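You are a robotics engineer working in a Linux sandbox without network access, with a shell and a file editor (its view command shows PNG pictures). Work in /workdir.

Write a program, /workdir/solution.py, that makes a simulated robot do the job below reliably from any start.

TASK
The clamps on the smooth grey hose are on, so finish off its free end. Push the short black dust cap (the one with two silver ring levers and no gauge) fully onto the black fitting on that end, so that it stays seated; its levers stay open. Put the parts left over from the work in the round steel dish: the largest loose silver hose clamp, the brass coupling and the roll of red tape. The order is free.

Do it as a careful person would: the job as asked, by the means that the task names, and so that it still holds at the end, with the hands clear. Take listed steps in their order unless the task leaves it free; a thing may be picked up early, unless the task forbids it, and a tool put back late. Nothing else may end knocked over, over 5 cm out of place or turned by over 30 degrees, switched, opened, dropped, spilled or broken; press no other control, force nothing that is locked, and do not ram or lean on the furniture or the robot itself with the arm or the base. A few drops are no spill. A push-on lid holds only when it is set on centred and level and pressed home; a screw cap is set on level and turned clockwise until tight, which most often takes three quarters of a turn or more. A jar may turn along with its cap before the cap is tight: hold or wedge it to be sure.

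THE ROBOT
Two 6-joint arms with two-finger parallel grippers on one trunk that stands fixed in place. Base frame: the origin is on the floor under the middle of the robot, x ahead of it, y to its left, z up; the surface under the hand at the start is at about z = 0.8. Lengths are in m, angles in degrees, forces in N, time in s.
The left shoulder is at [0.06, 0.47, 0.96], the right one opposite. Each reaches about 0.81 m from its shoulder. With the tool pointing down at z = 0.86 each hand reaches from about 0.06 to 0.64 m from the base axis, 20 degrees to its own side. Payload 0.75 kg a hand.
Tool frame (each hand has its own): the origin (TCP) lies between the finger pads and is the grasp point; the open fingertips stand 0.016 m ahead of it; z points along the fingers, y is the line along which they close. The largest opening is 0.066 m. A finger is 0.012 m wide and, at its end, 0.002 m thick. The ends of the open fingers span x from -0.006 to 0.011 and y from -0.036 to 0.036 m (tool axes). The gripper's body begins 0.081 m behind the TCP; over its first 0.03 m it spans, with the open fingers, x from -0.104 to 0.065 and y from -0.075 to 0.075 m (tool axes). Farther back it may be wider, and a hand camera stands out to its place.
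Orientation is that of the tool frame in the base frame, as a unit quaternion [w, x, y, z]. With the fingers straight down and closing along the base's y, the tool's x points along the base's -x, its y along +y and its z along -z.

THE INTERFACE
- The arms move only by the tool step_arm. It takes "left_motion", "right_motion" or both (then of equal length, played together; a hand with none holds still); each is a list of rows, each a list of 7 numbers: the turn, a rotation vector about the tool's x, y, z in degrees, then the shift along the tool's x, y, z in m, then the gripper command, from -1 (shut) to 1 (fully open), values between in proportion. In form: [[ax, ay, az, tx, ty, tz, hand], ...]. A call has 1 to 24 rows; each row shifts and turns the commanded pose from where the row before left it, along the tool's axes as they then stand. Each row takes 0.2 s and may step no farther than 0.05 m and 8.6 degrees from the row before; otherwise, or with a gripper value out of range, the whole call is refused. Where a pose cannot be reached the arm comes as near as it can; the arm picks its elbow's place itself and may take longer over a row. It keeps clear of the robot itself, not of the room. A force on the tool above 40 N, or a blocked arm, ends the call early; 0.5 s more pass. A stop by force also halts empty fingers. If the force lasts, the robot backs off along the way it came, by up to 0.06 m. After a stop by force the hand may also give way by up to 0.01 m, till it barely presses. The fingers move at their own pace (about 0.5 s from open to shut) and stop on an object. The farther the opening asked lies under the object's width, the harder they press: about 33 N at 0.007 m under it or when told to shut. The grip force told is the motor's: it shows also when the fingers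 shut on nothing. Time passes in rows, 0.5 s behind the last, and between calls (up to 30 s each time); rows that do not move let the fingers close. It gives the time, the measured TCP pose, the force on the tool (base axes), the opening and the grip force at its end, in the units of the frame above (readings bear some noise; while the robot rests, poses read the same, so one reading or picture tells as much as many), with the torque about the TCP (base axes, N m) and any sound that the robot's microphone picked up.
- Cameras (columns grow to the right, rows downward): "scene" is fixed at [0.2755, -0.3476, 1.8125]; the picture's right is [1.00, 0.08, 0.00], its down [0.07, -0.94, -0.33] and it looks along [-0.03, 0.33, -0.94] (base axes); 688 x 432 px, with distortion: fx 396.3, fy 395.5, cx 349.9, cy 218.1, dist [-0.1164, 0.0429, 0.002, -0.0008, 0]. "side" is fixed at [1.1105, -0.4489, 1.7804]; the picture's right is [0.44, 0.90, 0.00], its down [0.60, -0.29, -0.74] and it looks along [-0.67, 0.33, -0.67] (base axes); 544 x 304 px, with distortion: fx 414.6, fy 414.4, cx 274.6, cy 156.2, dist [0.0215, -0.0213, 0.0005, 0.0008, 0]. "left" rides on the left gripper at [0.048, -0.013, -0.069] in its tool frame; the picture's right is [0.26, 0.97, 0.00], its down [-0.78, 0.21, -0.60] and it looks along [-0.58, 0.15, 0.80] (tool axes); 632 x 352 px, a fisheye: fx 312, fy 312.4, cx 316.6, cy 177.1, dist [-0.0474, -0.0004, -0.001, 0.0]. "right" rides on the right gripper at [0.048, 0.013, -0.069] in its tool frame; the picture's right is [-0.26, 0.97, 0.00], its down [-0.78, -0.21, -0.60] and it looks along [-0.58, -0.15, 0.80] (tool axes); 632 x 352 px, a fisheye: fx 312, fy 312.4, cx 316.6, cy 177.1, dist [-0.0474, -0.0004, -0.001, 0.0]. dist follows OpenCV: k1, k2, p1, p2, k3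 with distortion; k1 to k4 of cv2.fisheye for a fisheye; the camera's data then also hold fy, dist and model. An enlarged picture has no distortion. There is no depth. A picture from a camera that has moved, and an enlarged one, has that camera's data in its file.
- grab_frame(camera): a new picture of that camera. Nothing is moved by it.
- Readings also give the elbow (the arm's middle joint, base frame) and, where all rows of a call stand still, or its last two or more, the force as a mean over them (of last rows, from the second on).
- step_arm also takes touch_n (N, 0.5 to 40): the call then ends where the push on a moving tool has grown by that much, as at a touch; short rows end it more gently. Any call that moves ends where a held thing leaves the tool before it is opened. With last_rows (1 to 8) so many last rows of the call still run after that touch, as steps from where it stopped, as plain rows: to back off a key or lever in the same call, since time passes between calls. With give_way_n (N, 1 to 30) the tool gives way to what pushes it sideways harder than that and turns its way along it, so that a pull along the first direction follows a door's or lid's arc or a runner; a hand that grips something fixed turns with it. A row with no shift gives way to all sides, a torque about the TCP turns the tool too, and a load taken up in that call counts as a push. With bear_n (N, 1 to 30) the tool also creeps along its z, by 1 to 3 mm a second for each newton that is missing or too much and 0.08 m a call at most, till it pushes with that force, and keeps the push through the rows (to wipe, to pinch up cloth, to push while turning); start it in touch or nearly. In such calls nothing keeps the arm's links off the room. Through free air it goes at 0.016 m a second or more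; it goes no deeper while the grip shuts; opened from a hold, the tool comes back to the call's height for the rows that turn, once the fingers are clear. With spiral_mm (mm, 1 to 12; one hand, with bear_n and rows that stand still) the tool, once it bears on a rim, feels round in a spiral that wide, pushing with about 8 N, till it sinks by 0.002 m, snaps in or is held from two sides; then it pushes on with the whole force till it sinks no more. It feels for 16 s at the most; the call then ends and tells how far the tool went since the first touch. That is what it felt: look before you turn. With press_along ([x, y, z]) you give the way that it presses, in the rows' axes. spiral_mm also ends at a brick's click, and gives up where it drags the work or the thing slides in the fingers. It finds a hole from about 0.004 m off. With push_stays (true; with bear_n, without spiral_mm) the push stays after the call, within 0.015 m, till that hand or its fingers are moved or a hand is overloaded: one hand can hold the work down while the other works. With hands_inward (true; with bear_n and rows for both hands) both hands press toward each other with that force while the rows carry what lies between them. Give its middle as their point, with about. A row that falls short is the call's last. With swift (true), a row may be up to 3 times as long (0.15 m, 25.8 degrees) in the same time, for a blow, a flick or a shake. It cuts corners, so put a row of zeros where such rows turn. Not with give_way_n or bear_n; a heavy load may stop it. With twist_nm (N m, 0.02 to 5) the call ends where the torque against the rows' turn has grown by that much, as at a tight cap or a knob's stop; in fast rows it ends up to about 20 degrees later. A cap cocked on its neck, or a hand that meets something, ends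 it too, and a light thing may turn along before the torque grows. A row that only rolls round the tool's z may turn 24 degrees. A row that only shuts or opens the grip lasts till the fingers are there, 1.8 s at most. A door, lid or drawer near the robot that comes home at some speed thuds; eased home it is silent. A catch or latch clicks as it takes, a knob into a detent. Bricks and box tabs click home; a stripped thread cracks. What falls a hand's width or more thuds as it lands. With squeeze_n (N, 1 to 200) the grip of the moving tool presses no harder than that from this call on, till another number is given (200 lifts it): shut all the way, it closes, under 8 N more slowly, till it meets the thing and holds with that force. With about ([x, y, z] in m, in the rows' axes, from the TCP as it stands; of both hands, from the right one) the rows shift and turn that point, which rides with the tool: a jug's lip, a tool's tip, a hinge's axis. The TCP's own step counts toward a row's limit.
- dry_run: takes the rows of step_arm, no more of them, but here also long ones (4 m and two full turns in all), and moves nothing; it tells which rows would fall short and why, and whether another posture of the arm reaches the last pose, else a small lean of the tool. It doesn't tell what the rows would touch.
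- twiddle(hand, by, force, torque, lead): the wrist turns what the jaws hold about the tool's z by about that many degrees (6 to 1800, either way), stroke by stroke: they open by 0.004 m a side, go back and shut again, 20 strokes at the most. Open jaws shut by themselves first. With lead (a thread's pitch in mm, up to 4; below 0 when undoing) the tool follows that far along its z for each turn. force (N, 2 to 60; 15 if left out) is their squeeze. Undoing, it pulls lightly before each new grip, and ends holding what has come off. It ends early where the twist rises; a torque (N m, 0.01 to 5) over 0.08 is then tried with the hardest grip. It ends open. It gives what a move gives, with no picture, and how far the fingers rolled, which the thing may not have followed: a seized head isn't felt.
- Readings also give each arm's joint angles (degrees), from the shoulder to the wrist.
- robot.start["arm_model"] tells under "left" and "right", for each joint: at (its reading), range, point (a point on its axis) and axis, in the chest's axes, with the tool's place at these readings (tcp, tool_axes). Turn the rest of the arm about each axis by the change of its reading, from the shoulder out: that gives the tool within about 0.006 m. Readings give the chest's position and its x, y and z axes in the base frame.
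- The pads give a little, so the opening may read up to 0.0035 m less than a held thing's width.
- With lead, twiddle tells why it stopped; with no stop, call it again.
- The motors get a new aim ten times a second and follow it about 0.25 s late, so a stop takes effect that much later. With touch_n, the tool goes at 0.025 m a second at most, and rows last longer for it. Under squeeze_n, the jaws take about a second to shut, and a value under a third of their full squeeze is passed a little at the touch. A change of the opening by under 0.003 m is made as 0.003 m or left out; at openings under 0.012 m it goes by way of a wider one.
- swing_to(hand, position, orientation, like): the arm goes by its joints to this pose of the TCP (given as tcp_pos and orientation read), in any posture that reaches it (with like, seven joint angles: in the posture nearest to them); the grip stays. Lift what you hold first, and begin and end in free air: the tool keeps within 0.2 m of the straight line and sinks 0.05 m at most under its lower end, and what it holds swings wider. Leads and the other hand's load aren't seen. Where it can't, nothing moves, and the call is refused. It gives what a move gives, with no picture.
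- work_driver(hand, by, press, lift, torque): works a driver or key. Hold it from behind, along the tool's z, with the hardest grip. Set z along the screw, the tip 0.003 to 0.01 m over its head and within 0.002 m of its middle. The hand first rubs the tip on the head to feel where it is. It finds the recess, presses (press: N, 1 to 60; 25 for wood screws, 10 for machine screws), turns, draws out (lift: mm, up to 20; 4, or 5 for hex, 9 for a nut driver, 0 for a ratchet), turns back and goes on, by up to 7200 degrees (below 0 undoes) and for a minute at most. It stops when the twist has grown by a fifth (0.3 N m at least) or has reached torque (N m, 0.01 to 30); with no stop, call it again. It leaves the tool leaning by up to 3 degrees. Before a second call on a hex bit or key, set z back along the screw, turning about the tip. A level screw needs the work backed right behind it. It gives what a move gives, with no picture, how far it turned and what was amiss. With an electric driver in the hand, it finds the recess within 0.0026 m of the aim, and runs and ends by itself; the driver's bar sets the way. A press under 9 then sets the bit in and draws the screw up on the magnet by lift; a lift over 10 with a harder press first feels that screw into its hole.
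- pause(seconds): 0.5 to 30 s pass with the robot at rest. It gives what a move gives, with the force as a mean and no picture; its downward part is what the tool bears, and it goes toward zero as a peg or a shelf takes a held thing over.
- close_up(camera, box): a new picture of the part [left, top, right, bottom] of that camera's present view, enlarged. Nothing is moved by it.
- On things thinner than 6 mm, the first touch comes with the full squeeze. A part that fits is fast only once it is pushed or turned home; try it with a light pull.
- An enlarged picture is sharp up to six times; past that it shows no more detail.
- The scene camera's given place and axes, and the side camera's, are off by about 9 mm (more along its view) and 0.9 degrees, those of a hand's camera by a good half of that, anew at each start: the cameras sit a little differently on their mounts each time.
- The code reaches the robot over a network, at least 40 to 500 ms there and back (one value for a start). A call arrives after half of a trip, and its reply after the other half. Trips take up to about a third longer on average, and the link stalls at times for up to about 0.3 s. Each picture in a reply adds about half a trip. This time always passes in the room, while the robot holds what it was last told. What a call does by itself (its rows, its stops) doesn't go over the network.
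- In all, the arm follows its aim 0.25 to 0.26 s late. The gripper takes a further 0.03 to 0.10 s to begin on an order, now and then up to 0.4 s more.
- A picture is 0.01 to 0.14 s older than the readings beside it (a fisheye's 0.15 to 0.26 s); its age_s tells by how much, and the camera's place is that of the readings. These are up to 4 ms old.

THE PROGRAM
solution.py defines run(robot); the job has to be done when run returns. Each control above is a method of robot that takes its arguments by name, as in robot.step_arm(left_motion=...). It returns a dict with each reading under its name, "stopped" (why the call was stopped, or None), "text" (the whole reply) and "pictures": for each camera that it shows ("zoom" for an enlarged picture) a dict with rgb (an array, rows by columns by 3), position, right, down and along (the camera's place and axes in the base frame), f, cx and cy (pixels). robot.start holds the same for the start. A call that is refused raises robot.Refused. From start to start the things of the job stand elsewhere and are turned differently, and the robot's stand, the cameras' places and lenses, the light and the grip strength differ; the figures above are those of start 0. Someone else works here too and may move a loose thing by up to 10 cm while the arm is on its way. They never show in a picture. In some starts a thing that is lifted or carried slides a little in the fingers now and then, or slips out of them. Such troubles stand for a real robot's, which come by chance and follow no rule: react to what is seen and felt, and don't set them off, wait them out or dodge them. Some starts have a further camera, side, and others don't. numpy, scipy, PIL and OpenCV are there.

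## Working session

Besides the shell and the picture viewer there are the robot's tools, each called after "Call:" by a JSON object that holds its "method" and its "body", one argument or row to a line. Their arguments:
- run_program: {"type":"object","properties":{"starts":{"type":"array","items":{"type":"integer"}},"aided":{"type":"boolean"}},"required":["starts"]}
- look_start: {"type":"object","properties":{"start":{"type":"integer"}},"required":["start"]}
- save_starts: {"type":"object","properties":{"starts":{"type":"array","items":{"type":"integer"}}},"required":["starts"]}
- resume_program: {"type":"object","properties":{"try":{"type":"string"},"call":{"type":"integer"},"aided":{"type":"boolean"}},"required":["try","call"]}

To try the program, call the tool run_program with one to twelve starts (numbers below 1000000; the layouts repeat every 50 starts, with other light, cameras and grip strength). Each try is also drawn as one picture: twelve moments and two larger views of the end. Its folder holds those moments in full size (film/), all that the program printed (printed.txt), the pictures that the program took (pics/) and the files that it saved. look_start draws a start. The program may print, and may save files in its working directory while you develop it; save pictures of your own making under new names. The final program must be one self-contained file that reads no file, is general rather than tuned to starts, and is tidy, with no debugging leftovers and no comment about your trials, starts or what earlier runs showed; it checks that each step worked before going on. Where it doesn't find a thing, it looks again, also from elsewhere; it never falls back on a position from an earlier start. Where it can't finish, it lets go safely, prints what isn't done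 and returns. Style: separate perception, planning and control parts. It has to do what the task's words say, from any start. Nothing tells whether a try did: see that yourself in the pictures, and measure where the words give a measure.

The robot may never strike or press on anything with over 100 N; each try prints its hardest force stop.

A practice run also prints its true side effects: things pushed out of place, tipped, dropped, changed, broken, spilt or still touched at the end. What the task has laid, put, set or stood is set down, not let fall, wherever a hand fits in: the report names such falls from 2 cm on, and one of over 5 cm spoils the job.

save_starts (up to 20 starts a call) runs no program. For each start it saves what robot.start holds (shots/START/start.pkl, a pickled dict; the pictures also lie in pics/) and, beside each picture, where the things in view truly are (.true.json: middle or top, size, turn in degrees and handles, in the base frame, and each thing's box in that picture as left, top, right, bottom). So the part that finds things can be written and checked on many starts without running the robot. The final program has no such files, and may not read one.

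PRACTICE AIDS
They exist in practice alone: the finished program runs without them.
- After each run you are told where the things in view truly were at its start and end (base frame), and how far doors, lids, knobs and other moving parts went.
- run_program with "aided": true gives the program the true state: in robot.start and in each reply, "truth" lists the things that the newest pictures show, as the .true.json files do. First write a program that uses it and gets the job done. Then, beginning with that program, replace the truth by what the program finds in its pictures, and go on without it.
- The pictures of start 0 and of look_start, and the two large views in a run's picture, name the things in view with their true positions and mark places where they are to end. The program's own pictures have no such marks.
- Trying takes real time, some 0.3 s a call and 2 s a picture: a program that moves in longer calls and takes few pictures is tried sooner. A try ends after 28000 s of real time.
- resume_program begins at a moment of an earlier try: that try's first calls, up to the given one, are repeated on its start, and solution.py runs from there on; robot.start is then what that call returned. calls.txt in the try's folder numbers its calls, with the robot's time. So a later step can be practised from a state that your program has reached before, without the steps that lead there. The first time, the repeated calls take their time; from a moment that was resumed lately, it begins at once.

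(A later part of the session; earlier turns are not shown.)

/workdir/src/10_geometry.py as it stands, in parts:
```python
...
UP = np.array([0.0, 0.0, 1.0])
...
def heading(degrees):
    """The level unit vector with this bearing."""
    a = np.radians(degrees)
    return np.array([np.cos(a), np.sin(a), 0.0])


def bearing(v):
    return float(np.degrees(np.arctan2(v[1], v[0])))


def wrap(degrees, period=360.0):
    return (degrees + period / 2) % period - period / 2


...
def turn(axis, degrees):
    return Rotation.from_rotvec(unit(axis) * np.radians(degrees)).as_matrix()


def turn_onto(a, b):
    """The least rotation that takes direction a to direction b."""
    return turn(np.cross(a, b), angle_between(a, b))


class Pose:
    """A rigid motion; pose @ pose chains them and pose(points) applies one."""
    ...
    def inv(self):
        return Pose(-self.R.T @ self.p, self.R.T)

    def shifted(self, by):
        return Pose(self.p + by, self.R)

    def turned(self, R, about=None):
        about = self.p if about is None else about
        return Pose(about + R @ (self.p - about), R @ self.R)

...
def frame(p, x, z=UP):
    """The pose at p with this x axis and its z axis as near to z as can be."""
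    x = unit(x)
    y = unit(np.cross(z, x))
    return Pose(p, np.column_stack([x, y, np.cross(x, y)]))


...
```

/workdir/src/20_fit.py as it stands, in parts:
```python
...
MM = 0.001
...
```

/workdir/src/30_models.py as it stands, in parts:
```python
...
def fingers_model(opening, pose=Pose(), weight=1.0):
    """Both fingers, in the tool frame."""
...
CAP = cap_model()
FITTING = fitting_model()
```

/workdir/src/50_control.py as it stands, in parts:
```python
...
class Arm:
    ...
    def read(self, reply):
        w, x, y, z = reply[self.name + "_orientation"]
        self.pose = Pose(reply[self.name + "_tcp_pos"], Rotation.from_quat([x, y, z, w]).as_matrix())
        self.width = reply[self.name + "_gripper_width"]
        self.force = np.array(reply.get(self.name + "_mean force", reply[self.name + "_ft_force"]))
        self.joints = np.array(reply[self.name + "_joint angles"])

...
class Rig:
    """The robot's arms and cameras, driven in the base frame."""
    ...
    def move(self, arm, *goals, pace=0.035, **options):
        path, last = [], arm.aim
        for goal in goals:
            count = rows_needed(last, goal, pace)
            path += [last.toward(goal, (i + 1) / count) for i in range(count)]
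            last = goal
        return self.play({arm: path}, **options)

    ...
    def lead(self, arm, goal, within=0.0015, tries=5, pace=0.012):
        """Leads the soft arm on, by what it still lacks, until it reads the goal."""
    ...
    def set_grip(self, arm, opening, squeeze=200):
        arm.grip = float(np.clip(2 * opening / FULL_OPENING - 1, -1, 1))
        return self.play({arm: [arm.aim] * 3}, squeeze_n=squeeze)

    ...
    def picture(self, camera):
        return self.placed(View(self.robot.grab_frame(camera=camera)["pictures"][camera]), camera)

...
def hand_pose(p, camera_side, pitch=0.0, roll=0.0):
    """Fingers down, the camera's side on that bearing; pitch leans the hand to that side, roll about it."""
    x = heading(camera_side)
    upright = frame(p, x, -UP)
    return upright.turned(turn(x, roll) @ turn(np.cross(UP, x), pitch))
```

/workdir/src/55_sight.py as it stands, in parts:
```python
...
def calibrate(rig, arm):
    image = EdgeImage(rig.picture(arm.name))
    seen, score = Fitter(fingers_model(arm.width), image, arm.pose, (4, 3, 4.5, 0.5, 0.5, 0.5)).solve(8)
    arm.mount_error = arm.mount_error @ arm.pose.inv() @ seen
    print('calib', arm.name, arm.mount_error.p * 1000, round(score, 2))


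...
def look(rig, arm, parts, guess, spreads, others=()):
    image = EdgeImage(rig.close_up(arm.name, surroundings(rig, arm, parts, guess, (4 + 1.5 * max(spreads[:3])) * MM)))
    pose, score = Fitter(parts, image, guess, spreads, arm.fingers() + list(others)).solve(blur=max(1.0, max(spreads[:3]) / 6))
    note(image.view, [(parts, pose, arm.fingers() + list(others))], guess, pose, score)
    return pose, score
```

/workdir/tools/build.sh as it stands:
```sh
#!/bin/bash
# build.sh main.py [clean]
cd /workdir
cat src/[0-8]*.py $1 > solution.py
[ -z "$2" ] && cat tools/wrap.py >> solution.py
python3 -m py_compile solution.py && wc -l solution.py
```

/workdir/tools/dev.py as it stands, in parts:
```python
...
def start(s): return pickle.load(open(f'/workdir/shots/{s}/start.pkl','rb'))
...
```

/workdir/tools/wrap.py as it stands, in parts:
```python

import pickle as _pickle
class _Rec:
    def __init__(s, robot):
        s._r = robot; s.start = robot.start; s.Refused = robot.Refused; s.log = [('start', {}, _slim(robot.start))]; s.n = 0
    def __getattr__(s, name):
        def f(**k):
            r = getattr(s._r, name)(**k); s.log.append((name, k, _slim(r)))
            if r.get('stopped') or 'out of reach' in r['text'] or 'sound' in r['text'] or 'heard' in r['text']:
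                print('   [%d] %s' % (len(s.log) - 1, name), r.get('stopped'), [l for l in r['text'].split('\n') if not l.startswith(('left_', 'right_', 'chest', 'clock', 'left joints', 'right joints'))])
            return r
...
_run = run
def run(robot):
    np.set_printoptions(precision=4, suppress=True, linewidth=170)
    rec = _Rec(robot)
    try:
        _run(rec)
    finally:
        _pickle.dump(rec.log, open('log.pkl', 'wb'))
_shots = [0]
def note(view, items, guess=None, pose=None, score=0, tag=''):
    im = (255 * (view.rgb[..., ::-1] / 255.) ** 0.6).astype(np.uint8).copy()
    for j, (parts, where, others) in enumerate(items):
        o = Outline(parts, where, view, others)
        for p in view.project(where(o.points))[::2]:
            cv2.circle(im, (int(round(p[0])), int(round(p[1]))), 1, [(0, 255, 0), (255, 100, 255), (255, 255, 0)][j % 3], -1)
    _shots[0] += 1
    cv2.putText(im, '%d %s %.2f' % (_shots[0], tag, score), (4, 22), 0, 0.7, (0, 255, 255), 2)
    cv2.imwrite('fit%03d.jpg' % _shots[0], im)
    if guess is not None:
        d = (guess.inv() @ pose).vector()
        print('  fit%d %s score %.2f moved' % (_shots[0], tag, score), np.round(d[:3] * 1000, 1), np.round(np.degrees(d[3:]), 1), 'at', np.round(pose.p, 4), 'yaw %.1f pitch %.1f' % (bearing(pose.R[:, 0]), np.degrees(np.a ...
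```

```bash
cd /workdir; for r in runs/*start20 runs/*start23; do echo $r; cut -c1-220 $r/printed.txt; done
```

```text
runs/009_start20
calib right [-1.3868 -3.409   0.01  ] 0.44
[-0.2119 -0.2369 -0.9481]
over right p [ 0.5352 -0.318   0.8876] off [-0.3 -4.2 -5.4] F [5.2 3.1 5.2] w 55.2 [  20.9   46.    53.2   -7.9   96.8 -124.2] wrist 0.565
  fit1  score 0.45 moved [-3.1 -7.2  0.2] [ 2.2  4.5 -0.9] at [ 0.5106 -0.3057  0.8209] yaw 137.2 pitch 0.6
plug right p [ 0.548  -0.3241  0.8519] off [ 1.2 -0.3  1.4] F [-26.6 -10.8  -0.7] w 55.2 [  21.7   51.3   50.8  -13.    94.9 -121.4] wrist 0.570
  fit2  score 0.45 moved [ 1.6 -0.   1.1] [0.3 0.1 0.2] at [ 0.5095 -0.3045  0.822 ] yaw 137.4 pitch 0.5
plug right p [ 0.5417 -0.3296  0.8348] off [ 6.6  0.2 21.9] F [-3.4 -1.5 -8.8] w 55.2 [  21.4   50.7   55.5  -13.1   91.2 -120.9] wrist 0.561
  fit3  score 0.42 moved [0.3 0.2 0.3] [0.2 0.  0.2] at [ 0.5091 -0.3044  0.8223] yaw 137.6 pitch 0.5
plug right p [ 0.5402 -0.3314  0.8304] off [ 0.2 -3.   0.2] F [6. 3. 2.] w 55.2 [  21.2   50.2   57.2  -13.    89.6 -121. ] wrist 0.558
  fit4  score 0.44 moved [ 0.4  0.6 -0.9] [-0.1 -0.1 -0. ] at [ 0.5083 -0.3046  0.8214] yaw 137.5 pitch 0.6
err [-0.675  -1.427  -4.4571]
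shut right p [ 0.5401 -0.3317  0.8301] off [ 0.3 -2.7  0.5] F [11.55  4.84  2.86] w 26.4 [  21.2   50.2   57.3  -12.9   89.6 -120.9] wrist 0.558
  fit5  score 0.44 moved [-5.6  4.9 -0.6] [-2.9  0.9  2.4] at [ 0.5092 -0.312   0.8209] yaw 139.9 pitch -0.2
carry [0, 0.005, 0.04] -40 5 -19 right p [ 0.5377 -0.3269  0.8685] off [ 2.7 -2.5  2.1] F [-21.1  -5.9  -3.1] w 26.4 [  18.9   50.3   49.4   -5.7   99.8 -121. ] wrist 0.573
  fit6  score 0.46 moved [0.3 0.  0.1] [-0.4  0.  -0. ] at [ 0.5081 -0.3035  0.8638] yaw 134.5 pitch 6.7
   rel pitch 3.1 yaw -3.7 [-37.1349  -1.0047   8.0858]
carry [-0.005, 0.06, 0.045] -50 8 -10 right p [ 0.5344 -0.2714  0.8734] off [ 3.7  7.6 29.5] F [ 9.8  0.7 -9.9] w 26.4 [  21.    47.3   52.6    4.4   92.3 -107.6] wrist 0.567
  fit7  score 0.45 moved [-0.3 -1.5  2.1] [ 0.7 -4.3 -3. ] at [ 0.5123 -0.2416  0.8727] yaw 121.1 pitch 15.0
   rel pitch 8.3 yaw -4.8 [-36.6732  -1.6036   5.5846]
carry [-0.012, 0.12, 0.045] -62 10 -3 right p [ 0.5297 -0.2125  0.8752] off [-1.8 14.2 30.4] F [28.5  7.8 -6.1] w 26.4 [ 25.3  44.5  57.2   9.5  81.9 -94.1] wrist 0.558
  fit8  score 0.46 moved [ 0.8 -0.9  1.8] [ 0.5 -2.4 -1.4] at [ 0.514  -0.1786  0.8778] yaw 111.2 pitch 20.1
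   rel pitch 11.0 yaw -5.2 [-37.2073  -1.831    3.4719]
carry [-0.015, 0.155, 0.05] -66 10 0 right p [ 0.5268 -0.1793  0.879 ] off [-5.4 22.8 29.5] F [ 2.  -8.7 -9.8] w 26.4 [ 28.4  44.2  56.9   9.8  78.3 -87.1] wrist 0.558
  fit9  score 0.47 moved [-0.9 -0.1  0.4] [-0.2  0.1 -0.1] at [ 0.5139 -0.1453  0.8819] yaw 107.8 pitch 20.5
   rel pitch 10.9 yaw -5.3 [-36.2709  -1.7582   3.2583]
carry [-0.015, 0.155, 0.05] -66 20 0 right p [ 0.5286 -0.1752  0.8801] off [-8.5 19.7 27.4] F [29.9  4.4 -5.3] w 26.4 [ 25.3  44.1  58.4  19.8  76.7 -93. ] wrist 0.555
  fit10  score 0.45 moved [ 0.3 -0.5  0.2] [-0.3 -0.3 -0.3] at [ 0.5164 -0.142   0.8896] yaw 107.6 pitch 30.7
   rel pitch 11.3 yaw -5.6 [-36.4886  -2.1898   2.8517]
carry [-0.015, 0.155, 0.05] -66 30 0 right p [ 0.5263 -0.1767  0.8812] off [-13.4  24.6   3.3] F [-20.1 -20.1  -2.9] w 26.0 [ 21.7  45.2  59.3  30.6  78.4 -99.2] wrist 0.553
  fit11  score 0.44 moved [-1.1  3.  -5.3] [-2.3  6.5  4.1] at [ 0.5128 -0.143   0.8917] yaw 108.8 pitch 33.5
   rel pitch 3.7 yaw -4.3 [-36.6623  -1.3173   9.0108]
carry [-0.015, 0.155, 0.05] -66 15 0 right p [ 0.5238 -0.176   0.8766] off [-7.6 20.5 29.9] F [32.5  7.6 -5.1] w 26.0 [ 27.1  44.2  58.   15.   77.6 -89.9] wrist 0.556
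  fit12  score 0.44 moved [-0.  -0.2  1.1] [ 0.3 -1.2 -0.5] at [ 0.5097 -0.1413  0.8781] yaw 109.1 pitch 19.5
   rel pitch 5.0 yaw -4.3 [-36.608   -1.0919   7.9407]
carry [-0.015, 0.155, 0.05] -66 5 0 right p [ 0.5237 -0.1787  0.8827] off [-5.8 21.3 25.7] F [ -7.5 -13.8 -11.8] w 26.4 [ 29.9  44.2  55.9   6.1  80.  -85.3] wrist 0.561
  fit13  score 0.47 moved [-0.5 -2.   3.4] [ 3.1 -5.1 -2.5] at [ 0.5104 -0.1452  0.8823] yaw 109.0 pitch 16.6
   rel pitch 10.7 yaw -4.7 [-35.7778  -1.569    4.1258]
carry [-0.015, 0.155, 0.05] -66 -5 0 right p [ 0.5258 -0.1758  0.8806] off [-9.  17.7  0.2] F [ -8.  -15.4  -2.4] w 26.8 [ 34.2  45.9  53.1  -5.3  81.8 -79.3] wrist 0.566
  fit14  score 0.41 moved [-0.1 -5.7  9.6] [  3.6 -15.2  -8.1] at [ 0.515  -0.1434  0.8841] yaw 106.6 pitch 22.3
   rel pitch 27.8 yaw -7.2 [-33.5127  -3.5361  -6.6014]
carry [-0.015, 0.155, 0.05] -66 10 0 right p [ 0.5245 -0.1771  0.8793] off [-5.9 20.6 28.6] F [ -1.   -9.5 -12.1] w 26.4 [ 28.5  44.3  56.7  10.4  78.8 -87.2] wrist 0.559
  fit15  score 0.44 moved [-2.   4.  -8.8] [-0.7 12.7  6.2] at [ 0.512  -0.143   0.8829] yaw 107.8 pitch 23.7
   rel pitch 13.6 yaw -5.3 [-36.3352  -2.3364   2.8441]
carry [-0.015, 0.155, 0.05] -56 10 0 right p [ 0.5275 -0.1763  0.8831] off [-7.7 18.2  2. ] F [-11.1 -13.1  -0.6] w 28.0 [ 28.5  45.6  53.5  10.1  81.4 -97.7] wrist 0.565
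  fit16  score 0.45 moved [-0.8 -4.3  3.3] [ 0.8 -5.3 -7. ] at [ 0.5128 -0.1457  0.8903] yaw 112.9 pitch 30.5
   rel pitch 20.9 yaw -10.3 [-34.2619  -5.304   -1.2491]
carry [-0.015, 0.155, 0.05] -46 10 0 right p [ 0.5254 -0.1782  0.8784] off [-7.5 21.5  6.6] F [ -8.6 -13.3  -1.5] w 29.2 [  28.6   47.7   50.5    9.7   85.  -106.1] wrist 0.571
  fit17  score 0.46 moved [-0.7 -2.4 -1.1] [ 2.8  1.8 -3.4] at [ 0.5086 -0.1491  0.8848] yaw 117.0 pitch 29.2
   rel pitch 20.2 yaw -14.1 [-33.2848  -7.7875  -0.6113]
carry [-0.015, 0.155, 0.05] -76 10 0 right p [ 0.5265 -0.1777  0.8783] off [-13.4  23.2  22.8] F [33.8  6.4 -4.6] w 27.6 [ 28.9  42.7  59.8   9.2  74.9 -77.8] wrist 0.552
  fit18  score 0.45 moved [-2.2  5.7 -4.9] [-5.2  7.9  9.9] at [ 0.5209 -0.1431  0.8783] yaw 97.2 pitch 18.8
   rel pitch 9.6 yaw -6.9 [-34.4458  -3.1482   5.6274]
back right p [ 0.5417 -0.3245  0.8355] off [-1.6 -2.2 -5.4] F [5.3 1.9 5.5] w 26.8 [  21.7   50.5   55.4  -12.3   90.8 -120.9] wrist 0.562
runs/009_start23
calib right [ 6.5399  3.171  -1.8001] 0.54
[-0.2119 -0.2369 -0.9481]
   [5] step_arm None ['right hand out of reach, approached as far as the arm can: row 4 (row 4: joint 5 at its end (1 is at the shoulder); short by 0.019 m and 3.0 degrees)']
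over right p [ 0.4955 -0.1998  0.9894] off [0. 0. 0.] F [-10.5  -6.6  -1.1] w 54.9 [  33.2   55.3   15.2   -4.3  124.2 -113.3] wrist 0.606
  fit1  score 0.44 moved [ 2.4 -4.1  9.2] [-0.   1.3 -2.7] at [ 0.5051 -0.2048  0.8304] yaw 135.3 pitch 3.9
plug right p [ 0.5406 -0.2268  0.8596] off [ 0.8 -0.4  1.4] F [-11.6  -5.5   1. ] w 54.9 [  29.1   68.6   14.8   -6.7  114.3 -115.1] wrist 0.605
  fit2  score 0.51 moved [-1.4 -3.  -4.7] [-1.4  0.3 -0. ] at [ 0.5079 -0.2035  0.8256] yaw 135.2 pitch 3.6
plug right p [ 0.5389 -0.2317  0.8369] off [ 4.1  1.2 22.4] F [-0.8 -0.4 -6.4] w 54.9 [  28.8   61.4   33.3   -6.5  101.8 -113.6] wrist 0.595
  fit3  score 0.49 moved [-0.4 -0.3 -0.4] [ 0.   0.2 -0.6] at [ 0.5084 -0.2035  0.8252] yaw 134.6 pitch 3.4
plug right p [ 0.5387 -0.2342  0.8279] off [ 3.2  1.6 20.5] F [31.2 18.2 -2.6] w 54.9 [  28.6   60.4   36.8   -6.5   98.8 -113.2] wrist 0.591
  fit4  score 0.50 moved [-0.3 -0.1 -0.4] [ 0.4  0.  -0.1] at [ 0.5087 -0.2036  0.8248] yaw 134.5 pitch 3.4
err [-0.4173  0.431  -0.6115]
shut right p [ 0.5388 -0.2351  0.8298] off [ 3.1  2.5 18.6] F [20.67 11.47 -0.71] w 24.3 [  28.5   60.2   36.8   -6.5   98.9 -112.8] wrist 0.591
  fit5  score 0.52 moved [-4.4  6.2  1.1] [ 0.2 -0.7  3.4] at [ 0.5074 -0.2112  0.8255] yaw 138.0 pitch 4.0
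   [19] step_arm None ['right hand out of reach, approached as far as the arm can: row 4 (row 4: joint 2 at its end (1 is at the shoulder); short by 0.01 m and 1.0 degrees)']
carry [0, 0.005, 0.04] -40 5 -19 right p [ 0.5404 -0.2324  0.8704] off [0. 0. 0.] F [-13.5  -8.7  -1.5] w 24.3 [  27.6   66.6   16.5   -3.9  114.6 -112.6] wrist 0.605
  fit6  score 0.52 moved [0.2 0.1 1. ] [ 0.3 -1.6 -0.3] at [ 0.5098 -0.2071  0.8692] yaw 135.2 pitch 8.5
   rel pitch 6.2 yaw -1.6 [-39.5713   0.2008   3.5867]
   [22] step_arm None ['right hand out of reach, approached as far as the arm can: row 2 (row 2: the arm is stretched; short by 0.009 m and 1.0 degrees)']
carry [-0.005, 0.06, 0.045] -50 8 -10 right p [ 0.5337 -0.1778  0.8725] off [0. 0. 0.] F [-7.  -6.6 -3.2] w 24.5 [ 29.5  67.2  14.1   6.4 110.2 -96.9] wrist 0.606
  fit7  score 0.52 moved [ 0.2 -1.4  2.7] [ 2.  -4.2 -2. ] at [ 0.5101 -0.1465  0.8772] yaw 122.8 pitch 17.9
   rel pitch 10.8 yaw -2.3 [-39.4667  -0.307    0.5419]
carry [-0.012, 0.12, 0.045] -62 10 -3 right p [ 0.5263 -0.1132  0.8793] off [ 1.4  2.3 -8.6] F [-27.4 -21.5  -3.8] w 25.3 [ 33.9  61.8  23.2  10.3  96.5 -83. ] wrist 0.603
  fit8  score 0.50 moved [ 0.3 -2.4  4.3] [-0.8 -6.1 -3.2] at [ 0.5103 -0.0793  0.8902] yaw 112.8 pitch 27.5
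   rel pitch 17.7 yaw -3.6 [-38.8297  -1.4301  -4.2266]
   [30] step_arm None ['right hand out of reach, approached as far as the arm can: row 3 (row 3: the arm is stretched; short by 0.012 m and 2.0 degrees)']
carry [-0.015, 0.155, 0.05] -66 10 0 right p [ 0.5289 -0.0974  0.8786] off [0. 0. 0.] F [ -8.7 -13.2  -0.8] w 25.3 [ 35.1  66.1  14.7  10.1  98.1 -78.8] wrist 0.605
  fit9  score 0.49 moved [-0.2  0.1  0.1] [ 2.5  0.1 -0.1] at [ 0.5142 -0.0631  0.8895] yaw 110.9 pitch 27.6
   rel pitch 17.6 yaw -3.7 [-38.6359  -1.3263  -4.2142]
carry [-0.015, 0.155, 0.05] -66 20 0 right p [ 0.5246 -0.0811  0.8798] off [-3.7  8.4 26.7] F [33.2 11.1 -5.2] w 25.1 [ 33.5  60.8  26.7  20.   89.  -80. ] wrist 0.600
  fit10  score 0.51 moved [-0.8  1.6 -7.6] [-4.5  9.7  2.5] at [ 0.5105 -0.0448  0.8907] yaw 109.1 pitch 27.9
   rel pitch 7.6 yaw -4.0 [-40.22    -1.6651   3.3744]
   [36] step_arm stopped in row 2 (right hand): the force on the tool passed its limit at 40 N (the readings are from after the stop); the commanded pose is now the measured one ['stops so far: 1, the hardest at 40 N', '
carry [-0.015, 0.155, 0.05] -66 30 0 right p [ 0.5301 -0.0925  0.8779] off [0. 0. 0.] F [-28.1 -24.6  -6.7] w 24.9 [ 32.3  60.5  27.7  19.9  89.2 -78.6] wrist 0.599
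  fit11  score 0.53 moved [-1.1 -0.2 -0.4] [0.  0.3 0.1] at [ 0.5183 -0.0562  0.8877] yaw 106.0 pitch 27.1
   rel pitch 7.3 yaw -4.0 [-39.1536  -1.9124   3.8533]
carry [-0.015, 0.155, 0.05] -66 15 0 right p [ 0.5264 -0.0827  0.8795] off [-5.3  8.3  0.4] F [-13.3 -18.9  -2.5] w 25.1 [ 35.   65.3  16.8  14.3  95.  -76.9] wrist 0.605
  fit12  score 0.50 moved [ 0.6 -0.4  3.3] [ 2.2 -3.9 -0.8] at [ 0.5123 -0.0471  0.8889] yaw 109.5 pitch 25.8
   rel pitch 11.2 yaw -3.6 [-39.4166  -1.3023   0.575 ]
   [42] step_arm None ['right hand out of reach, approached as far as the arm can: row 1 (row 1: the arm is stretched; short by 0.006 m and 4.0 degrees)', 'stops so far: 1, the hardest at 40 N']
carry [-0.015, 0.155, 0.05] -66 5 0 right p [ 0.5227 -0.0836  0.8737] off [0. 0. 0.] F [ 4.3 -7.3 -2.5] w 25.1 [ 37.1  65.3  17.    8.4  95.5 -75.8] wrist 0.605
  fit13  score 0.50 moved [ 0.2 -0.5  2.2] [ 1.5 -3.1 -0.8] at [ 0.5082 -0.0479  0.8813] yaw 110.1 pitch 23.0
   rel pitch 14.4 yaw -3.5 [-39.1974  -1.2145  -1.6912]
   [44] step_arm None ['right hand out of reach, approached as far as the arm can: row 1 (row 1: the arm is stretched; short by 0.004 m and 6.0 degrees)', 'stops so far: 1, the hardest at 40 N']
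carry [-0.015, 0.155, 0.05] -66 -5 0 right p [ 0.5225 -0.0834  0.8734] off [0. 0. 0.] F [ 4.5 -6.5 -3. ] w 25.1 [ 37.4  65.3  17.    7.6  95.5 -75.7] wrist 0.605
  fit14  score 0.50 moved [-0.2  0.1  0.2] [-0.9 -0.3 -0.1] at [ 0.5079 -0.048   0.8806] yaw 110.2 pitch 22.6
   rel pitch 14.7 yaw -3.5 [-38.9231  -1.064   -1.8319]
   [46] step_arm None ['right hand out of reach, approached as far as the arm can: row 1 (row 1: the arm is stretched; short by 0.006 m and 2.0 degrees)', 'stops so far: 1, the hardest at 40 N']
carry [-0.015, 0.155, 0.05] -66 10 0 right p [ 0.5209 -0.0841  0.875 ] off [0. 0. 0.] F [ -7.  -15.8  -5. ] w 25.1 [ 37.4  65.3  16.6   7.7  96.3 -75.7] wrist 0.605
  fit15  score 0.50 moved [ 1.9 -1.6  3.7] [ 0.  -0.5 -0.1] at [ 0.5068 -0.0482  0.8865] yaw 110.3 pitch 23.1
   rel pitch 15.2 yaw -3.4 [-39.7412  -1.699   -6.1469]
   [48] step_arm None ['right hand out of reach, approached as far as the arm can: row 1 (row 1: the arm is stretched; short by 0.003 m and 3.0 degrees)', 'stops so far: 1, the hardest at 40 N']
carry [-0.015, 0.155, 0.05] -56 10 0 right p [ 0.5202 -0.0832  0.8829] off [0. 0. 0.] F [ -7.1 -14.1  -0.9] w 25.1 [ 37.4  65.6  14.6   8.1  97.7 -77. ] wrist 0.606
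  fit16  score 0.48 moved [-1.9  1.6 -3.2] [ 0.6 -0.2  0.1] at [ 0.5046 -0.0484  0.8908] yaw 112.0 pitch 23.7
   rel pitch 15.4 yaw -3.3 [-38.824   -0.9397  -2.2716]
   [50] step_arm None ['right hand out of reach, approached as far as the arm can: row 1 (row 1: the arm is stretched; short by 0.003 m and 5.0 degrees)', 'stops so far: 1, the hardest at 40 N']
carry [-0.015, 0.155, 0.05] -46 10 0 right p [ 0.5193 -0.0832  0.8828] off [0. 0. 0.] F [ -6.  -13.5  -1.8] w 25.1 [ 37.4  65.6  14.7   8.4  97.8 -77.9] wrist 0.605
  fit17  score 0.50 moved [ 0.3 -0.1  0.1] [ 0.7 -0.3 -0.2] at [ 0.5031 -0.0485  0.8911] yaw 112.9 pitch 24.3
   rel pitch 15.8 yaw -3.3 [-39.0839  -1.0272  -2.5123]
carry [-0.015, 0.155, 0.05] -76 10 0 right p [ 0.524  -0.0815  0.8764] off [-1.1  4.  22. ] F [30.4 11.4 -4.3] w 24.9 [ 36.9  62.1  23.    9.3  91.2 -66.9] wrist 0.603
  fit18  score 0.49 moved [ 0.5  0.6 -0.4] [-1.9  0.9  0.9] at [ 0.5151 -0.0438  0.8854] yaw 101.1 pitch 24.6
   rel pitch 14.7 yaw -2.7 [-39.725   -0.5676  -2.1552]
   [56] step_arm None ['right hand out of reach, approached as far as the arm can: row 4 (row 4: the arm is stretched; short by 0.006 m and 2.0 degrees)', 'stops so far: 1, the hardest at 40 N']
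back right p [ 0.5223 -0.1163  0.8877] off [0. 0. 0.] F [-10.  -10.8  -1. ] w 24.9 [ 34.4  65.1  14.8   9.  103.2 -81. ] wrist 0.606
   [57] step_arm None ['heard: thud', 'stops so far: 1, the hardest at 40 N']
   [58] step_arm None ['right hand out of reach, approached as far as the arm can: row 1 (row 1: the arm is stretched; short by 0.03 m and 0.0 degrees)', 'stops so far: 1, the hardest at 40 N']
```

```bash
cd /workdir; python3 - <<'E'
s=open('tools/wrap.py').read()
s=s.replace("import pickle as _pickle","import pickle as _pickle\nimport builtins as _b\n_dbg = []\ndef print(*a, **k):\n    _dbg.append(' '.join(str(x) for x in a))\n")
s=s.replace("        _run(rec)\n    finally:\n","        _run(rec)\n    except Exception:\n        import traceback; _dbg.append(traceback.format_exc()); _b.print(traceback.format_exc()[-600:])\n    finally:\n        open('dbg.txt', 'w').write('\\n'.join(_dbg) + '\\n')\n")
s=s.replace("r.get('stopped'), [l for","(r.get('stopped') or '')[:90], [l[:150] for")
s=s.replace("'at', np.round(pose.p, 4)","'at', np.round(pose.p, 3)")
open('tools/wrap.py','w').write(s)
E
cat > exp/e6.py <<'E'
def mm(*v): return np.array(v,float)*MM
def st(t,a): print(t,'[%d]'%(len(RB.log)-1),a.name[0],'p',np.round(a.pose.p,3),'off',np.round((a.aim.p-a.pose.p)*1000),'F',np.round(a.force),'w %.1f'%(a.width*1000),np.round(a.joints[[0,1,3,4,5,6]]),'wrist %.3f'%np.linalg.norm(a.pose((0,0,-0.2))-a.shoulder))
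def run(robot):
    global RB; RB=robot
    rig=Rig(robot); L,R=rig.left,rig.right
    T={t['name']:t for t in robot.start['truth']}
    c=np.array(T['dust cap']['centre']); F=c+[0.109,-0.261,-0.001]
    calibrate(rig,L); calibrate(rig,R)
    rig.move(L,hand_pose([0.30,0.22,1.05],120))
    cap=frame(c+[-0.024,0,0],heading(180))
    def grasp(cap): return cap@hand_pose(mm(-30.5,0,6),0,18,0)
    rig.set_grip(R,0.058)
    rig.move(R,grasp(cap)@Pose([0,0,-0.12]),grasp(cap)@Pose([0,0,-0.06]))
    for h,sp in ((0.03,(10,10,8,4,4,6)),(0.01,(3,3,3,2,2,2)),(0.0,(3,3,3,2,2,2))):
        cap,s=look(rig,R,CAP,cap,sp); rig.lead(R,grasp(cap)@Pose([0,0,-h]),0.002)
    rig.set_grip(R,0); st('shut',R)
    held=R.pose.inv()@cap
    rig.move(R,R.pose.shifted([0,0,0.13]),pace=0.02)
    meet=frame([0.38,-0.10,0.945],heading(-62)-[0,0,0.15])
    rig.move(R,meet@held.inv()); st('meet',R)
    cap,s=look(rig,R,CAP,R.pose@held,(3,3,3,4,4,4)); held=R.pose.inv()@cap
    def end_on(cap,back):
        x=cap.R[:,0]; return frame(cap(mm(-32-back,0,0)),np.cross(UP,x),x)
    G=end_on(cap,90)
    az=bearing(G.p-L.shoulder); r=heading(az)
    up=hand_pose(L.shoulder+0.40*r+[0,0,0.04],az+90)
    flat=Pose(L.shoulder+0.53*r+[0,0,0.02],turn(np.cross(r,UP),82)@up.R)
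    rig.move(L,up,flat); st('flat',L); rig.move(L,G); st('standoff',L)
    both=CAP+fingers_model(R.width,held.inv())
    for back,sp in ((45,(10,10,10,5,5,5)),(15,(4,4,4,3,3,3)),(0,(3,3,3,2,2,2))):
        cap,s=look(rig,L,both,cap,sp); rig.lead(L,end_on(cap,back),0.002)
    rig.set_grip(L,0); st('shut',L); held=L.pose.inv()@cap
    rig.set_grip(R,0.058); rig.move(R,R.pose@Pose([0,0,-0.10]),pace=0.015); st('away',R)
    cap,s=look(rig,L,CAP,L.pose@held,(2,2,2,3,3,3)); held=L.pose.inv()@cap
    rig.move(L,L.aim@Pose([0,0,-0.04]))
    plug=frame(F+0.033*heading(138)+[0,0,0.004],heading(138)+[0,0,0.09])
    def hold(plug): return plug@hand_pose(mm(-41.5,0,7.5),180,-10,-12)
    rig.set_grip(R,0.055)
    rig.move(R,hold(plug).shifted([-0.06,0.04,0.14]),hold(plug).shifted([-0.01,0.015,0.06])); st('over',R)
    for h,sp in ((0.03,(10,10,8,4,4,6)),(0.01,(3,3,3,2,2,2)),(0.0,(3,3,3,2,2,2))):
        plug,s=look(rig,R,FITTING,plug,sp); rig.lead(R,hold(plug)@Pose([0,0,-h]),0.002); st('plug',R)
    rig.set_grip(R,0); st('shut',R)
    def in_hand(grip,sp=(3,3,3,8,8,6),others=()):
        plug,s=look(rig,R,FITTING,R.pose@grip,sp,others); grip=R.pose.inv()@plug
        x=grip.R[:,0]; print('   rel pitch %.1f yaw %.1f'%(np.degrees(np.arctan2(-x[2],-x[0])),np.degrees(np.arcsin(x[1]))),np.round(grip.p*1000,1)); return grip
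    grip=in_hand(R.pose.inv()@plug)
    P=R.pose
    for d,side,pitch,roll in (([0,0.005,0.035],-42,3,-12),([-0.005,0.06,0.04],-52,15,-5),([-0.008,0.115,0.04],-62,28,0),([-0.008,0.115,0.04],-62,17,0)):
        G=hand_pose(P.p+d,side,pitch,roll); rig.lead(R,G,0.005); st('carry',R); grip=in_hand(grip)
    plug=R.pose@grip
    def facing(plug,gap): return frame(plug(mm(gap,0,0)),-plug.R[:,0])
    rig.move(L,facing(plug,70)@held.inv()); st('face',L); rig.lead(L,facing(plug,30)@held.inv(),0.003); st('face',L)
    rig.picture('right')
    both=CAP+fingers_model(L.width,held.inv())
    link=Pose(); sp=(10,10,10,5,5,5)
    for gap in (15,10,10,10):
        cap,s=look(rig,R,both,link@L.pose@held,sp,[(p,R.pose@grip) for p in FITTING]); link=cap@(L.pose@held).inv(); sp=(3,3,3,2,2,2)
        plug=R.pose@grip; rel=plug.inv()@cap; print('   gap',np.round(rel.p*1000,1),'axis',np.round(np.degrees(rel.R[1:,0]),1))
        want=cap.turned(turn_onto(cap.R[:,0],-plug.R[:,0])); want.p=plug(mm(gap,0,0))
        rig.lead(L,link.inv()@want@held.inv(),0.001,3); st('align',L)
    rig.picture('right'); rig.picture('left')
    for k in range(12):
        cap,s=look(rig,R,both,link@L.pose@held,sp,[(p,R.pose@grip) for p in FITTING]); link=cap@(L.pose@held).inv()
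        grip=in_hand(grip,(1,1,1,2,2,2),[(p,cap) for p in CAP])
        plug=R.pose@grip; rel=plug.inv()@cap; print('   gap',np.round(rel.p*1000,1),'axis',np.round(np.degrees(rel.R[1:,0]),1))
        if rel.p[0]>-0.003:
            want=cap.turned(turn_onto(cap.R[:,0],-plug.R[:,0])); want.p=plug([rel.p[0],0,0])
            rig.lead(L,link.inv()@want@held.inv(),0.001,2); st('align',L)
        ok=rig.move(R,R.aim.shifted(plug.R[:,0]*(0.005 if k<4 else 0.008)),pace=0.003); st('push',R); st('    ',L)
        if not ok: break
    rig.picture('right'); rig.picture('left')
E
tools/build.sh exp/e6.py
```

```text
773 solution.py
```

Call:
{"method": "run_program", "body": {
  "starts": [7],
  "aided": true
}}

```text
start 7: the program ran to its end; ended at 139 s after 119 calls; force stops 1, the hardest at 40 N; side effects: adapter was pushed out of place; adapter is still touched; dust cap is still touched; picture: runs/010_start7/film.png
truly, at the start (base frame, m): wide hose clamp middle [0.449, -0.012, 0.805], turned -118.0 degrees; steel parts dish middle [0.395, 0.239, 0.821], turned 64.0 degrees; cam adapter middle [0.478, -0.331, 0.817], turned -132.0 degrees; brass coupling middle [0.306, 0.005, 0.814], turned 116.0 degrees; insulating tape middle [0.257, -0.182, 0.809], turned 2.0 degrees; dust cap second cam lever middle [0.341, -0.105, 0.818], turned to 125.0 degrees (shut 0.0, open 125.0); dust cap first cam lever middle [0.341, -0.036, 0.818], turned to 125.0 degrees (shut 0.0, open 125.0); dust cap middle [0.37, -0.07, 0.818], turned 90.0 degrees; wide clamp screw middle [0.45, -0.035, 0.805], turned to -0.0 degrees (shut 0.0, open 720.0); rear clamp screw middle [0.484, -0.359, 0.827], turned to 0.0 degrees (shut 0.0, open 1980.0); nut driver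 middle [0.528, -0.028, 0.816], turned 94.0 degrees; gauge coupler first cam lever middle [0.509, 0.191, 0.818], turned to 0.0 degrees (shut 0.0, open 125.0); test valve lever middle [0.516, 0.265, 0.845], turned to 0.0 degrees (shut 0.0, open 90.0); gauge coupler middle [0.532, 0.24, 0.827], turned -177.0 degrees; gauge coupler second cam lever middle [0.56, 0.193, 0.818], turned to 0.0 degrees (shut 0.0, open 125.0); outlet hose middle [0.608, -0.318, 0.847]
truly, at the end (base frame, m): wide hose clamp middle [0.449, -0.012, 0.805], turned -118.0 degrees; steel parts dish middle [0.395, 0.239, 0.821], turned 64.0 degrees; cam adapter middle [0.471, -0.21, 0.866], turned -164.0 degrees; brass coupling middle [0.305, 0.006, 0.814], turned 116.0 degrees; insulating tape middle [0.257, -0.182, 0.809], turned 2.0 degrees; dust cap middle [0.453, -0.154, 0.893], turned -157.0 degrees; rear clamp screw middle [0.462, -0.24, 0.866], turned to 0.0 degrees (shut 0.0, open 1980.0); front clamp screw middle [0.466, -0.215, 0.851], turned to 0.0 degrees (shut 0.0, open 720.0); dust cap first cam lever middle [0.432, -0.192, 0.885], turned to 125.0 degrees (shut 0.0, open 125.0); dust cap second cam lever middle [0.495, -0.166, 0.883], turned to 125.0 degrees (shut 0.0, open 125.0); outlet hose middle [0.584, -0.277, 0.858]; wide clamp screw middle [0.45, -0.035, 0.805], turned to -0.0 degrees (shut 0.0, open 720.0); pump outlet clamp screw middle [0.634, -0.206, 0.855], turned to 630.0 degrees (shut 0.0, open 720.0); timber offcut middle [0.64, -0.314, 0.818], turned 90.0 degrees; nut driver middle [0.528, -0.028, 0.816], turned 94.0 degrees; pump wire middle [0.741, -0.332, 0.824]
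truly, parts that move: dust cap second cam lever turns from 0 (shut) to 125 (open) degrees: 125 at the start, 125 to 125 on the way, 125 at the end; dust cap first cam lever turns from 0 (shut) to 125 (open) degrees: 125 at the start, 125 to 125 on the way, 125 at the end; wide clamp screw turns from 0 (shut) to 720 (open) degrees: -0 at the start, -0 to -0 on the way, -0 at the end; rear clamp screw turns from 0 (shut) to 1980 (open) degrees: 0 at the start, 0 to 0 on the way, 0 at the end; gauge coupler first cam lever turns from 0 (shut) to 125 (open) degrees: 0 at the start, 0 to 0 on the way, 0 at the end; test valve lever turns from 0 (shut) to 90 (open) degrees: 0 at the start, 0 to 0 on the way, 0 at the end; gauge coupler second cam lever turns from 0 (shut) to 125 (open) degrees: 0 at the start, 0 to 0 on the way, 0 at the end; pump outlet clamp screw turns from 0 (shut) to 720 (open) degrees: 630 at the start, 630 to 630 on the way, 630 at the end
```

```bash
cd /workdir; r=$(ls -d runs/* | tail -1); grep -v '^  fit' $r/dbg.txt | cut -c1-200; grep '^  fit' $r/dbg.txt | awk '{printf "%s:%s ",$1,$3}'
```

```text
calib left [ 2.3655 -3.5113 -2.5072] 0.46
calib right [ 6.6759  1.4394 -4.2449] 0.53
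shut [18] r p [ 0.381 -0.076  0.824] off [-2. -1. -3.] F [3. 6. 3.] w 36.3 [ 56.  34.  88. -18.  49.  69.] wrist 0.473
meet [20] r p [ 0.364 -0.076  0.959] off [ 1.  2. -2.] F [-15. -13.  -4.] w 36.3 [ 42.  24.  80.  27.  72. -83.] wrist 0.501
flat [22] l p [0.317 0.007 0.988] off [-0. -0. -8.] F [-0.  0.  6.] w 66.0 [ 61.  14. 124.  -0. -40. -90.] wrist 0.336
standoff [23] l p [0.32  0.006 0.967] off [-1. -4. -3.] F [-5. 13.  6.] w 66.0 [ 61.  17. 124.   2. -43. -92.] wrist 0.337
shut [34] l p [ 0.375 -0.072  0.948] off [ 1. -1. -4.] F [-8. 13.  4.] w 36.3 [ 60.  33. 101.   2. -37. -92.] wrist 0.429
away [36] r p [ 0.386 -0.112  1.032] off [ 1. -3. 16.] F [-1.  0. -9.] w 58.3 [ 37.  22.  69.  27.  87. -82.] wrist 0.531
over [40] r p [ 0.472 -0.32   0.888] off [ 4. -2. -4.] F [-15.  -6.   0.] w 55.2 [  24.   28.   85.   -9.   77. -112.] wrist 0.485
plug [42] r p [ 0.489 -0.33   0.857] off [ 4. -1. -3.] F [-16.  -5.   2.] w 55.2 [  22.   32.   84.   -9.   72. -114.] wrist 0.487
plug [48] r p [ 0.486 -0.333  0.836] off [-2. -0.  4.] F [11.  5. -1.] w 55.2 [  22.   33.   87.  -10.   69. -112.] wrist 0.479
plug [50] r p [ 0.486 -0.334  0.83 ] off [-1. -2.  3.] F [11.  4.  0.] w 55.2 [  22.   33.   88.  -10.   67. -112.] wrist 0.476
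shut [51] r p [ 0.486 -0.334  0.829] off [-1. -1.  4.] F [15.  7.  2.] w 22.6 [  22.   33.   88.  -10.   66. -113.] wrist 0.475
   rel pitch 8.7 yaw 0.1 [-40.3   0.7   1.4]
carry [53] r p [ 0.483 -0.329  0.864] off [ 2. -1.  4.] F [-15.  -5.  -4.] w 22.6 [  20.   33.   81.   -3.   79. -117.] wrist 0.499
   rel pitch 8.8 yaw 0.3 [-40.2   0.7   1.1]
carry [57] r p [ 0.482 -0.275  0.868] off [3. 8. 3.] F [-12.  -9.  -0.] w 22.6 [  19.   34.   78.   13.   77. -111.] wrist 0.505
   rel pitch 8.7 yaw -0.0 [-40.3   0.4   1.6]
carry [60] r p [ 0.481 -0.219  0.87 ] off [-6. 10.  1.] F [ 3. -5.  2.] w 22.6 [  20.   35.   80.   29.   71. -109.] wrist 0.501
   rel pitch 6.4 yaw -2.1 [-40.9  -1.3   3.7]
carry [64] r p [ 0.476 -0.218  0.868] off [ 2. 10. 24.] F [11.  2. -8.] w 22.6 [  24.   33.   81.   18.   69. -100.] wrist 0.498
   rel pitch 5.5 yaw -2.2 [-40.3  -1.6   3.9]
face [66] l p [ 0.416 -0.095  0.919] off [ 2. -2. -3.] F [-10.  16.   3.] w 36.3 [ 56.  38.  85. -30. -14. -62.] wrist 0.484
face [68] l p [ 0.436 -0.13   0.899] off [-2. -4. -2.] F [-6. 17.  7.] w 36.3 [ 56.  47.  72. -43.  -9. -50.] wrist 0.524
   gap [33.6  7.   2.2] axis [-1.5 -2.1]
align [73] l p [ 0.451 -0.143  0.891] off [-0.  0. -2.] F [-2.  3.  4.] w 36.3 [ 55.  52.  64. -56. -11. -37.] wrist 0.542
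   gap [13.   1.2  0.1] axis [0.4 0.1]
align [77] l p [ 0.454 -0.145  0.891] off [-1. -2. -2.] F [-7. 16.  8.] w 36.3 [ 55.  53.  63. -57. -11. -36.] wrist 0.545
   gap [10.1 -1.8  0.1] axis [-0.1  0. ]
align [79] l p [ 0.452 -0.146  0.89 ] off [-1. -2. -1.] F [-6. 14.  8.] w 36.3 [ 55.  53.  63. -58. -11. -34.] wrist 0.545
   gap [ 9.8  0.3 -0.2] axis [ 0.  -0.2]
align [80] l p [ 0.452 -0.146  0.89 ] off [-1. -2. -1.] F [-6. 14.  8.] w 36.3 [ 55.  53.  63. -58. -11. -34.] wrist 0.545
   rel pitch 7.0 yaw -2.2 [-40.6  -1.4   3.2]
   gap [ 9.4  1.1 -1.9] axis [-0.  1.]
align [86] l p [ 0.453 -0.147  0.892] off [-1. -2.  2.] F [-4. 10.  7.] w 36.3 [ 55.  53.  62. -69.  -9. -23.] wrist 0.548
push [87] r p [ 0.476 -0.217  0.869] off [ 1. 14. 25.] F [  3.  -5. -13.] w 22.6 [  24.   33.   81.   18.   69. -100.] wrist 0.498
     [87] l p [ 0.453 -0.148  0.892] off [-1. -2.  2.] F [-1.  9.  7.] w 36.3 [ 55.  53.  62. -69.  -9. -23.] wrist 0.548
   rel pitch 6.9 yaw -2.3 [-40.8  -1.4   2.9]
   gap [ 7.5 -0.4 -0.1] axis [-0.3 -0.2]
align [89] l p [ 0.453 -0.148  0.892] off [-1. -2.  2.] F [-1.  9.  7.] w 36.3 [ 55.  53.  62. -69.  -9. -23.] wrist 0.548
push [90] r p [ 0.474 -0.214  0.87 ] off [-0. 15. 26.] F [  3.  -6. -12.] w 22.6 [  25.   33.   81.   18.   69. -100.] wrist 0.498
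     [90] l p [ 0.453 -0.148  0.892] off [-1. -2.  2.] F [-3.  9.  7.] w 36.3 [ 55.  53.  62. -69.  -9. -23.] wrist 0.548
   rel pitch 7.2 yaw -2.2 [-40.7  -1.3   2.9]
   gap [ 4.  -0.3  0.1] axis [-0.1  0.1]
align [92] l p [ 0.453 -0.148  0.892] off [-1. -2.  2.] F [-3.  9.  7.] w 36.3 [ 55.  53.  62. -69.  -9. -23.] wrist 0.548
push [93] r p [ 0.474 -0.215  0.87 ] off [-2. 19. 27.] F [  4.  -8. -15.] w 22.6 [ 25.  33.  80.  18.  69. -99.] wrist 0.498
     [93] l p [ 0.453 -0.148  0.892] off [-1. -2.  2.] F [-3. 10.  7.] w 36.3 [ 55.  53.  62. -69.  -9. -23.] wrist 0.548
   rel pitch 7.0 yaw -2.2 [-40.8  -1.3   2.9]
   gap [ 4.2 -0.2 -0.1] axis [-0.  -0.3]
align [95] l p [ 0.453 -0.148  0.892] off [-1. -2.  2.] F [-3. 10.  7.] w 36.3 [ 55.  53.  62. -69.  -9. -23.] wrist 0.548
push [96] r p [ 0.474 -0.215  0.871] off [-4. 24. 29.] F [  2. -13. -15.] w 22.6 [ 25.  33.  80.  17.  69. -99.] wrist 0.499
     [96] l p [ 0.453 -0.148  0.892] off [-1. -2.  2.] F [-3.  9.  7.] w 36.3 [ 55.  53.  62. -69.  -9. -23.] wrist 0.548
   rel pitch 6.9 yaw -2.2 [-40.7  -1.3   3.1]
   gap [ 4.2 -0.2 -0.1] axis [-0.1 -0.6]
align [98] l p [ 0.453 -0.148  0.892] off [-1. -2.  2.] F [-3.  9.  7.] w 36.3 [ 55.  53.  62. -69.  -9. -23.] wrist 0.548
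push [99] r p [ 0.474 -0.215  0.872] off [-7. 30. 32.] F [ -1. -18. -17.] w 22.6 [ 25.  33.  80.  16.  70. -98.] wrist 0.499
     [99] l p [ 0.453 -0.147  0.892] off [-1. -2.  2.] F [-3. 11.  7.] w 36.3 [ 55.  53.  62. -69.  -9. -23.] wrist 0.548
   rel pitch 6.7 yaw -2.2 [-40.7  -1.6   2.8]
   gap [ 4.1  0.  -0.2] axis [ 0.  -1.6]
align [103] l p [ 0.454 -0.147  0.896] off [-4. -1. -6.] F [-0. -1.  4.] w 36.3 [ 55.  53.  62. -57. -11. -35.] wrist 0.546
push [104] r p [ 0.476 -0.215  0.874] off [-11.  37.  32.] F [  4. -19. -15.] w 22.6 [ 25.  32.  80.  16.  70. -97.] wrist 0.501
     [104] l p [ 0.455 -0.147  0.896] off [-4. -2. -6.] F [-0.  2.  4.] w 36.3 [ 55.  53.  62. -57. -11. -35.] wrist 0.546
   rel pitch 8.4 yaw -1.8 [-40.7  -0.8   2. ]
   gap [ 4.5 -0.6  1.3] axis [-1.3  1.5]
align [108] l p [ 0.455 -0.146  0.894] off [-4. -3. -4.] F [-6. 16.  9.] w 36.3 [ 54.  53.  62. -74. -11. -18.] wrist 0.548
push [109] r p [ 0.475 -0.214  0.875] off [-14.  43.  34.] F [ -4. -28. -20.] w 22.6 [ 26.  32.  80.  15.  70. -96.] wrist 0.501
     [109] l p [ 0.456 -0.146  0.894] off [-5. -4. -4.] F [-5. 14.  9.] w 36.3 [ 54.  53.  62. -74. -11. -18.] wrist 0.548
   rel pitch 5.5 yaw -2.4 [-40.6  -1.7   4. ]
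   gap [ 3.5 -0.   0.1] axis [ 0.3 -4. ]
align [113] l p [ 0.458 -0.145  0.895] off [-8. -4. -9.] F [0. 3. 6.] w 36.3 [ 54.  54.  63. -50. -15. -42.] wrist 0.544
push [114] r p [ 0.478 -0.214  0.878] off [-19.  50.  34.] F [ -5. -31. -19.] w 22.6 [ 26.  32.  79.  15.  70. -95.] wrist 0.503
     [114] l p [ 0.459 -0.144  0.895] off [-10.  -5.  -9.] F [-0.  6.  7.] w 36.3 [ 54.  54.  63. -50. -15. -42.] wrist 0.544
   rel pitch 5.8 yaw -2.3 [-40.6  -1.3   3.7]
   gap [ 4.2 -0.8  0.4] axis [-0.7  0.6]
align [116] l p [ 0.459 -0.144  0.895] off [-10.  -5.  -9.] F [-0.  6.  7.] w 36.3 [ 54.  54.  63. -50. -15. -42.] wrist 0.544
   [117] step_arm stopped in row 3 (right hand): the force on the tool passed its limit at 40 N (the reading ['stops so far: 1, the hardest at 40 N', 'stopped in row 3 (right hand): the force on the t
push [117] r p [ 0.48  -0.22   0.878] off [0. 0. 0.] F [ 6. -2.  1.] w 22.9 [ 25.  32.  79.  15.  71. -93.] wrist 0.504
     [117] l p [ 0.46  -0.143  0.896] off [-11.  -5.  -9.] F [ 1. -0.  0.] w 36.3 [ 54.  54.  63. -51. -16. -42.] wrist 0.544
fit1:0.45 fit2:0.45 fit3:0.44 fit4:0.45 fit5:0.32 fit6:0.33 fit7:0.33 fit8:0.43 fit9:0.51 fit10:0.51 fit11:0.52 fit12:0.53 fit13:0.51 fit14:0.50 fit15:0.51 fit16:0.50 fit17:0.57 fit18:0.48 fit19:0.46 fit20:0.45 fit21:0.46 fit22:0.53 fit23:0.45 fit24:0.54 fit25:0.47 fit26:0.53 fit27:0.45 fit28:0.53 fit29:0.47 fit30:0.53 fit31:0.45 fit32:0.53 fit33:0.48 fit34:0.55 fit35:0.48 fit36:0.53 fit37:0.48 fit38:0.52 
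```

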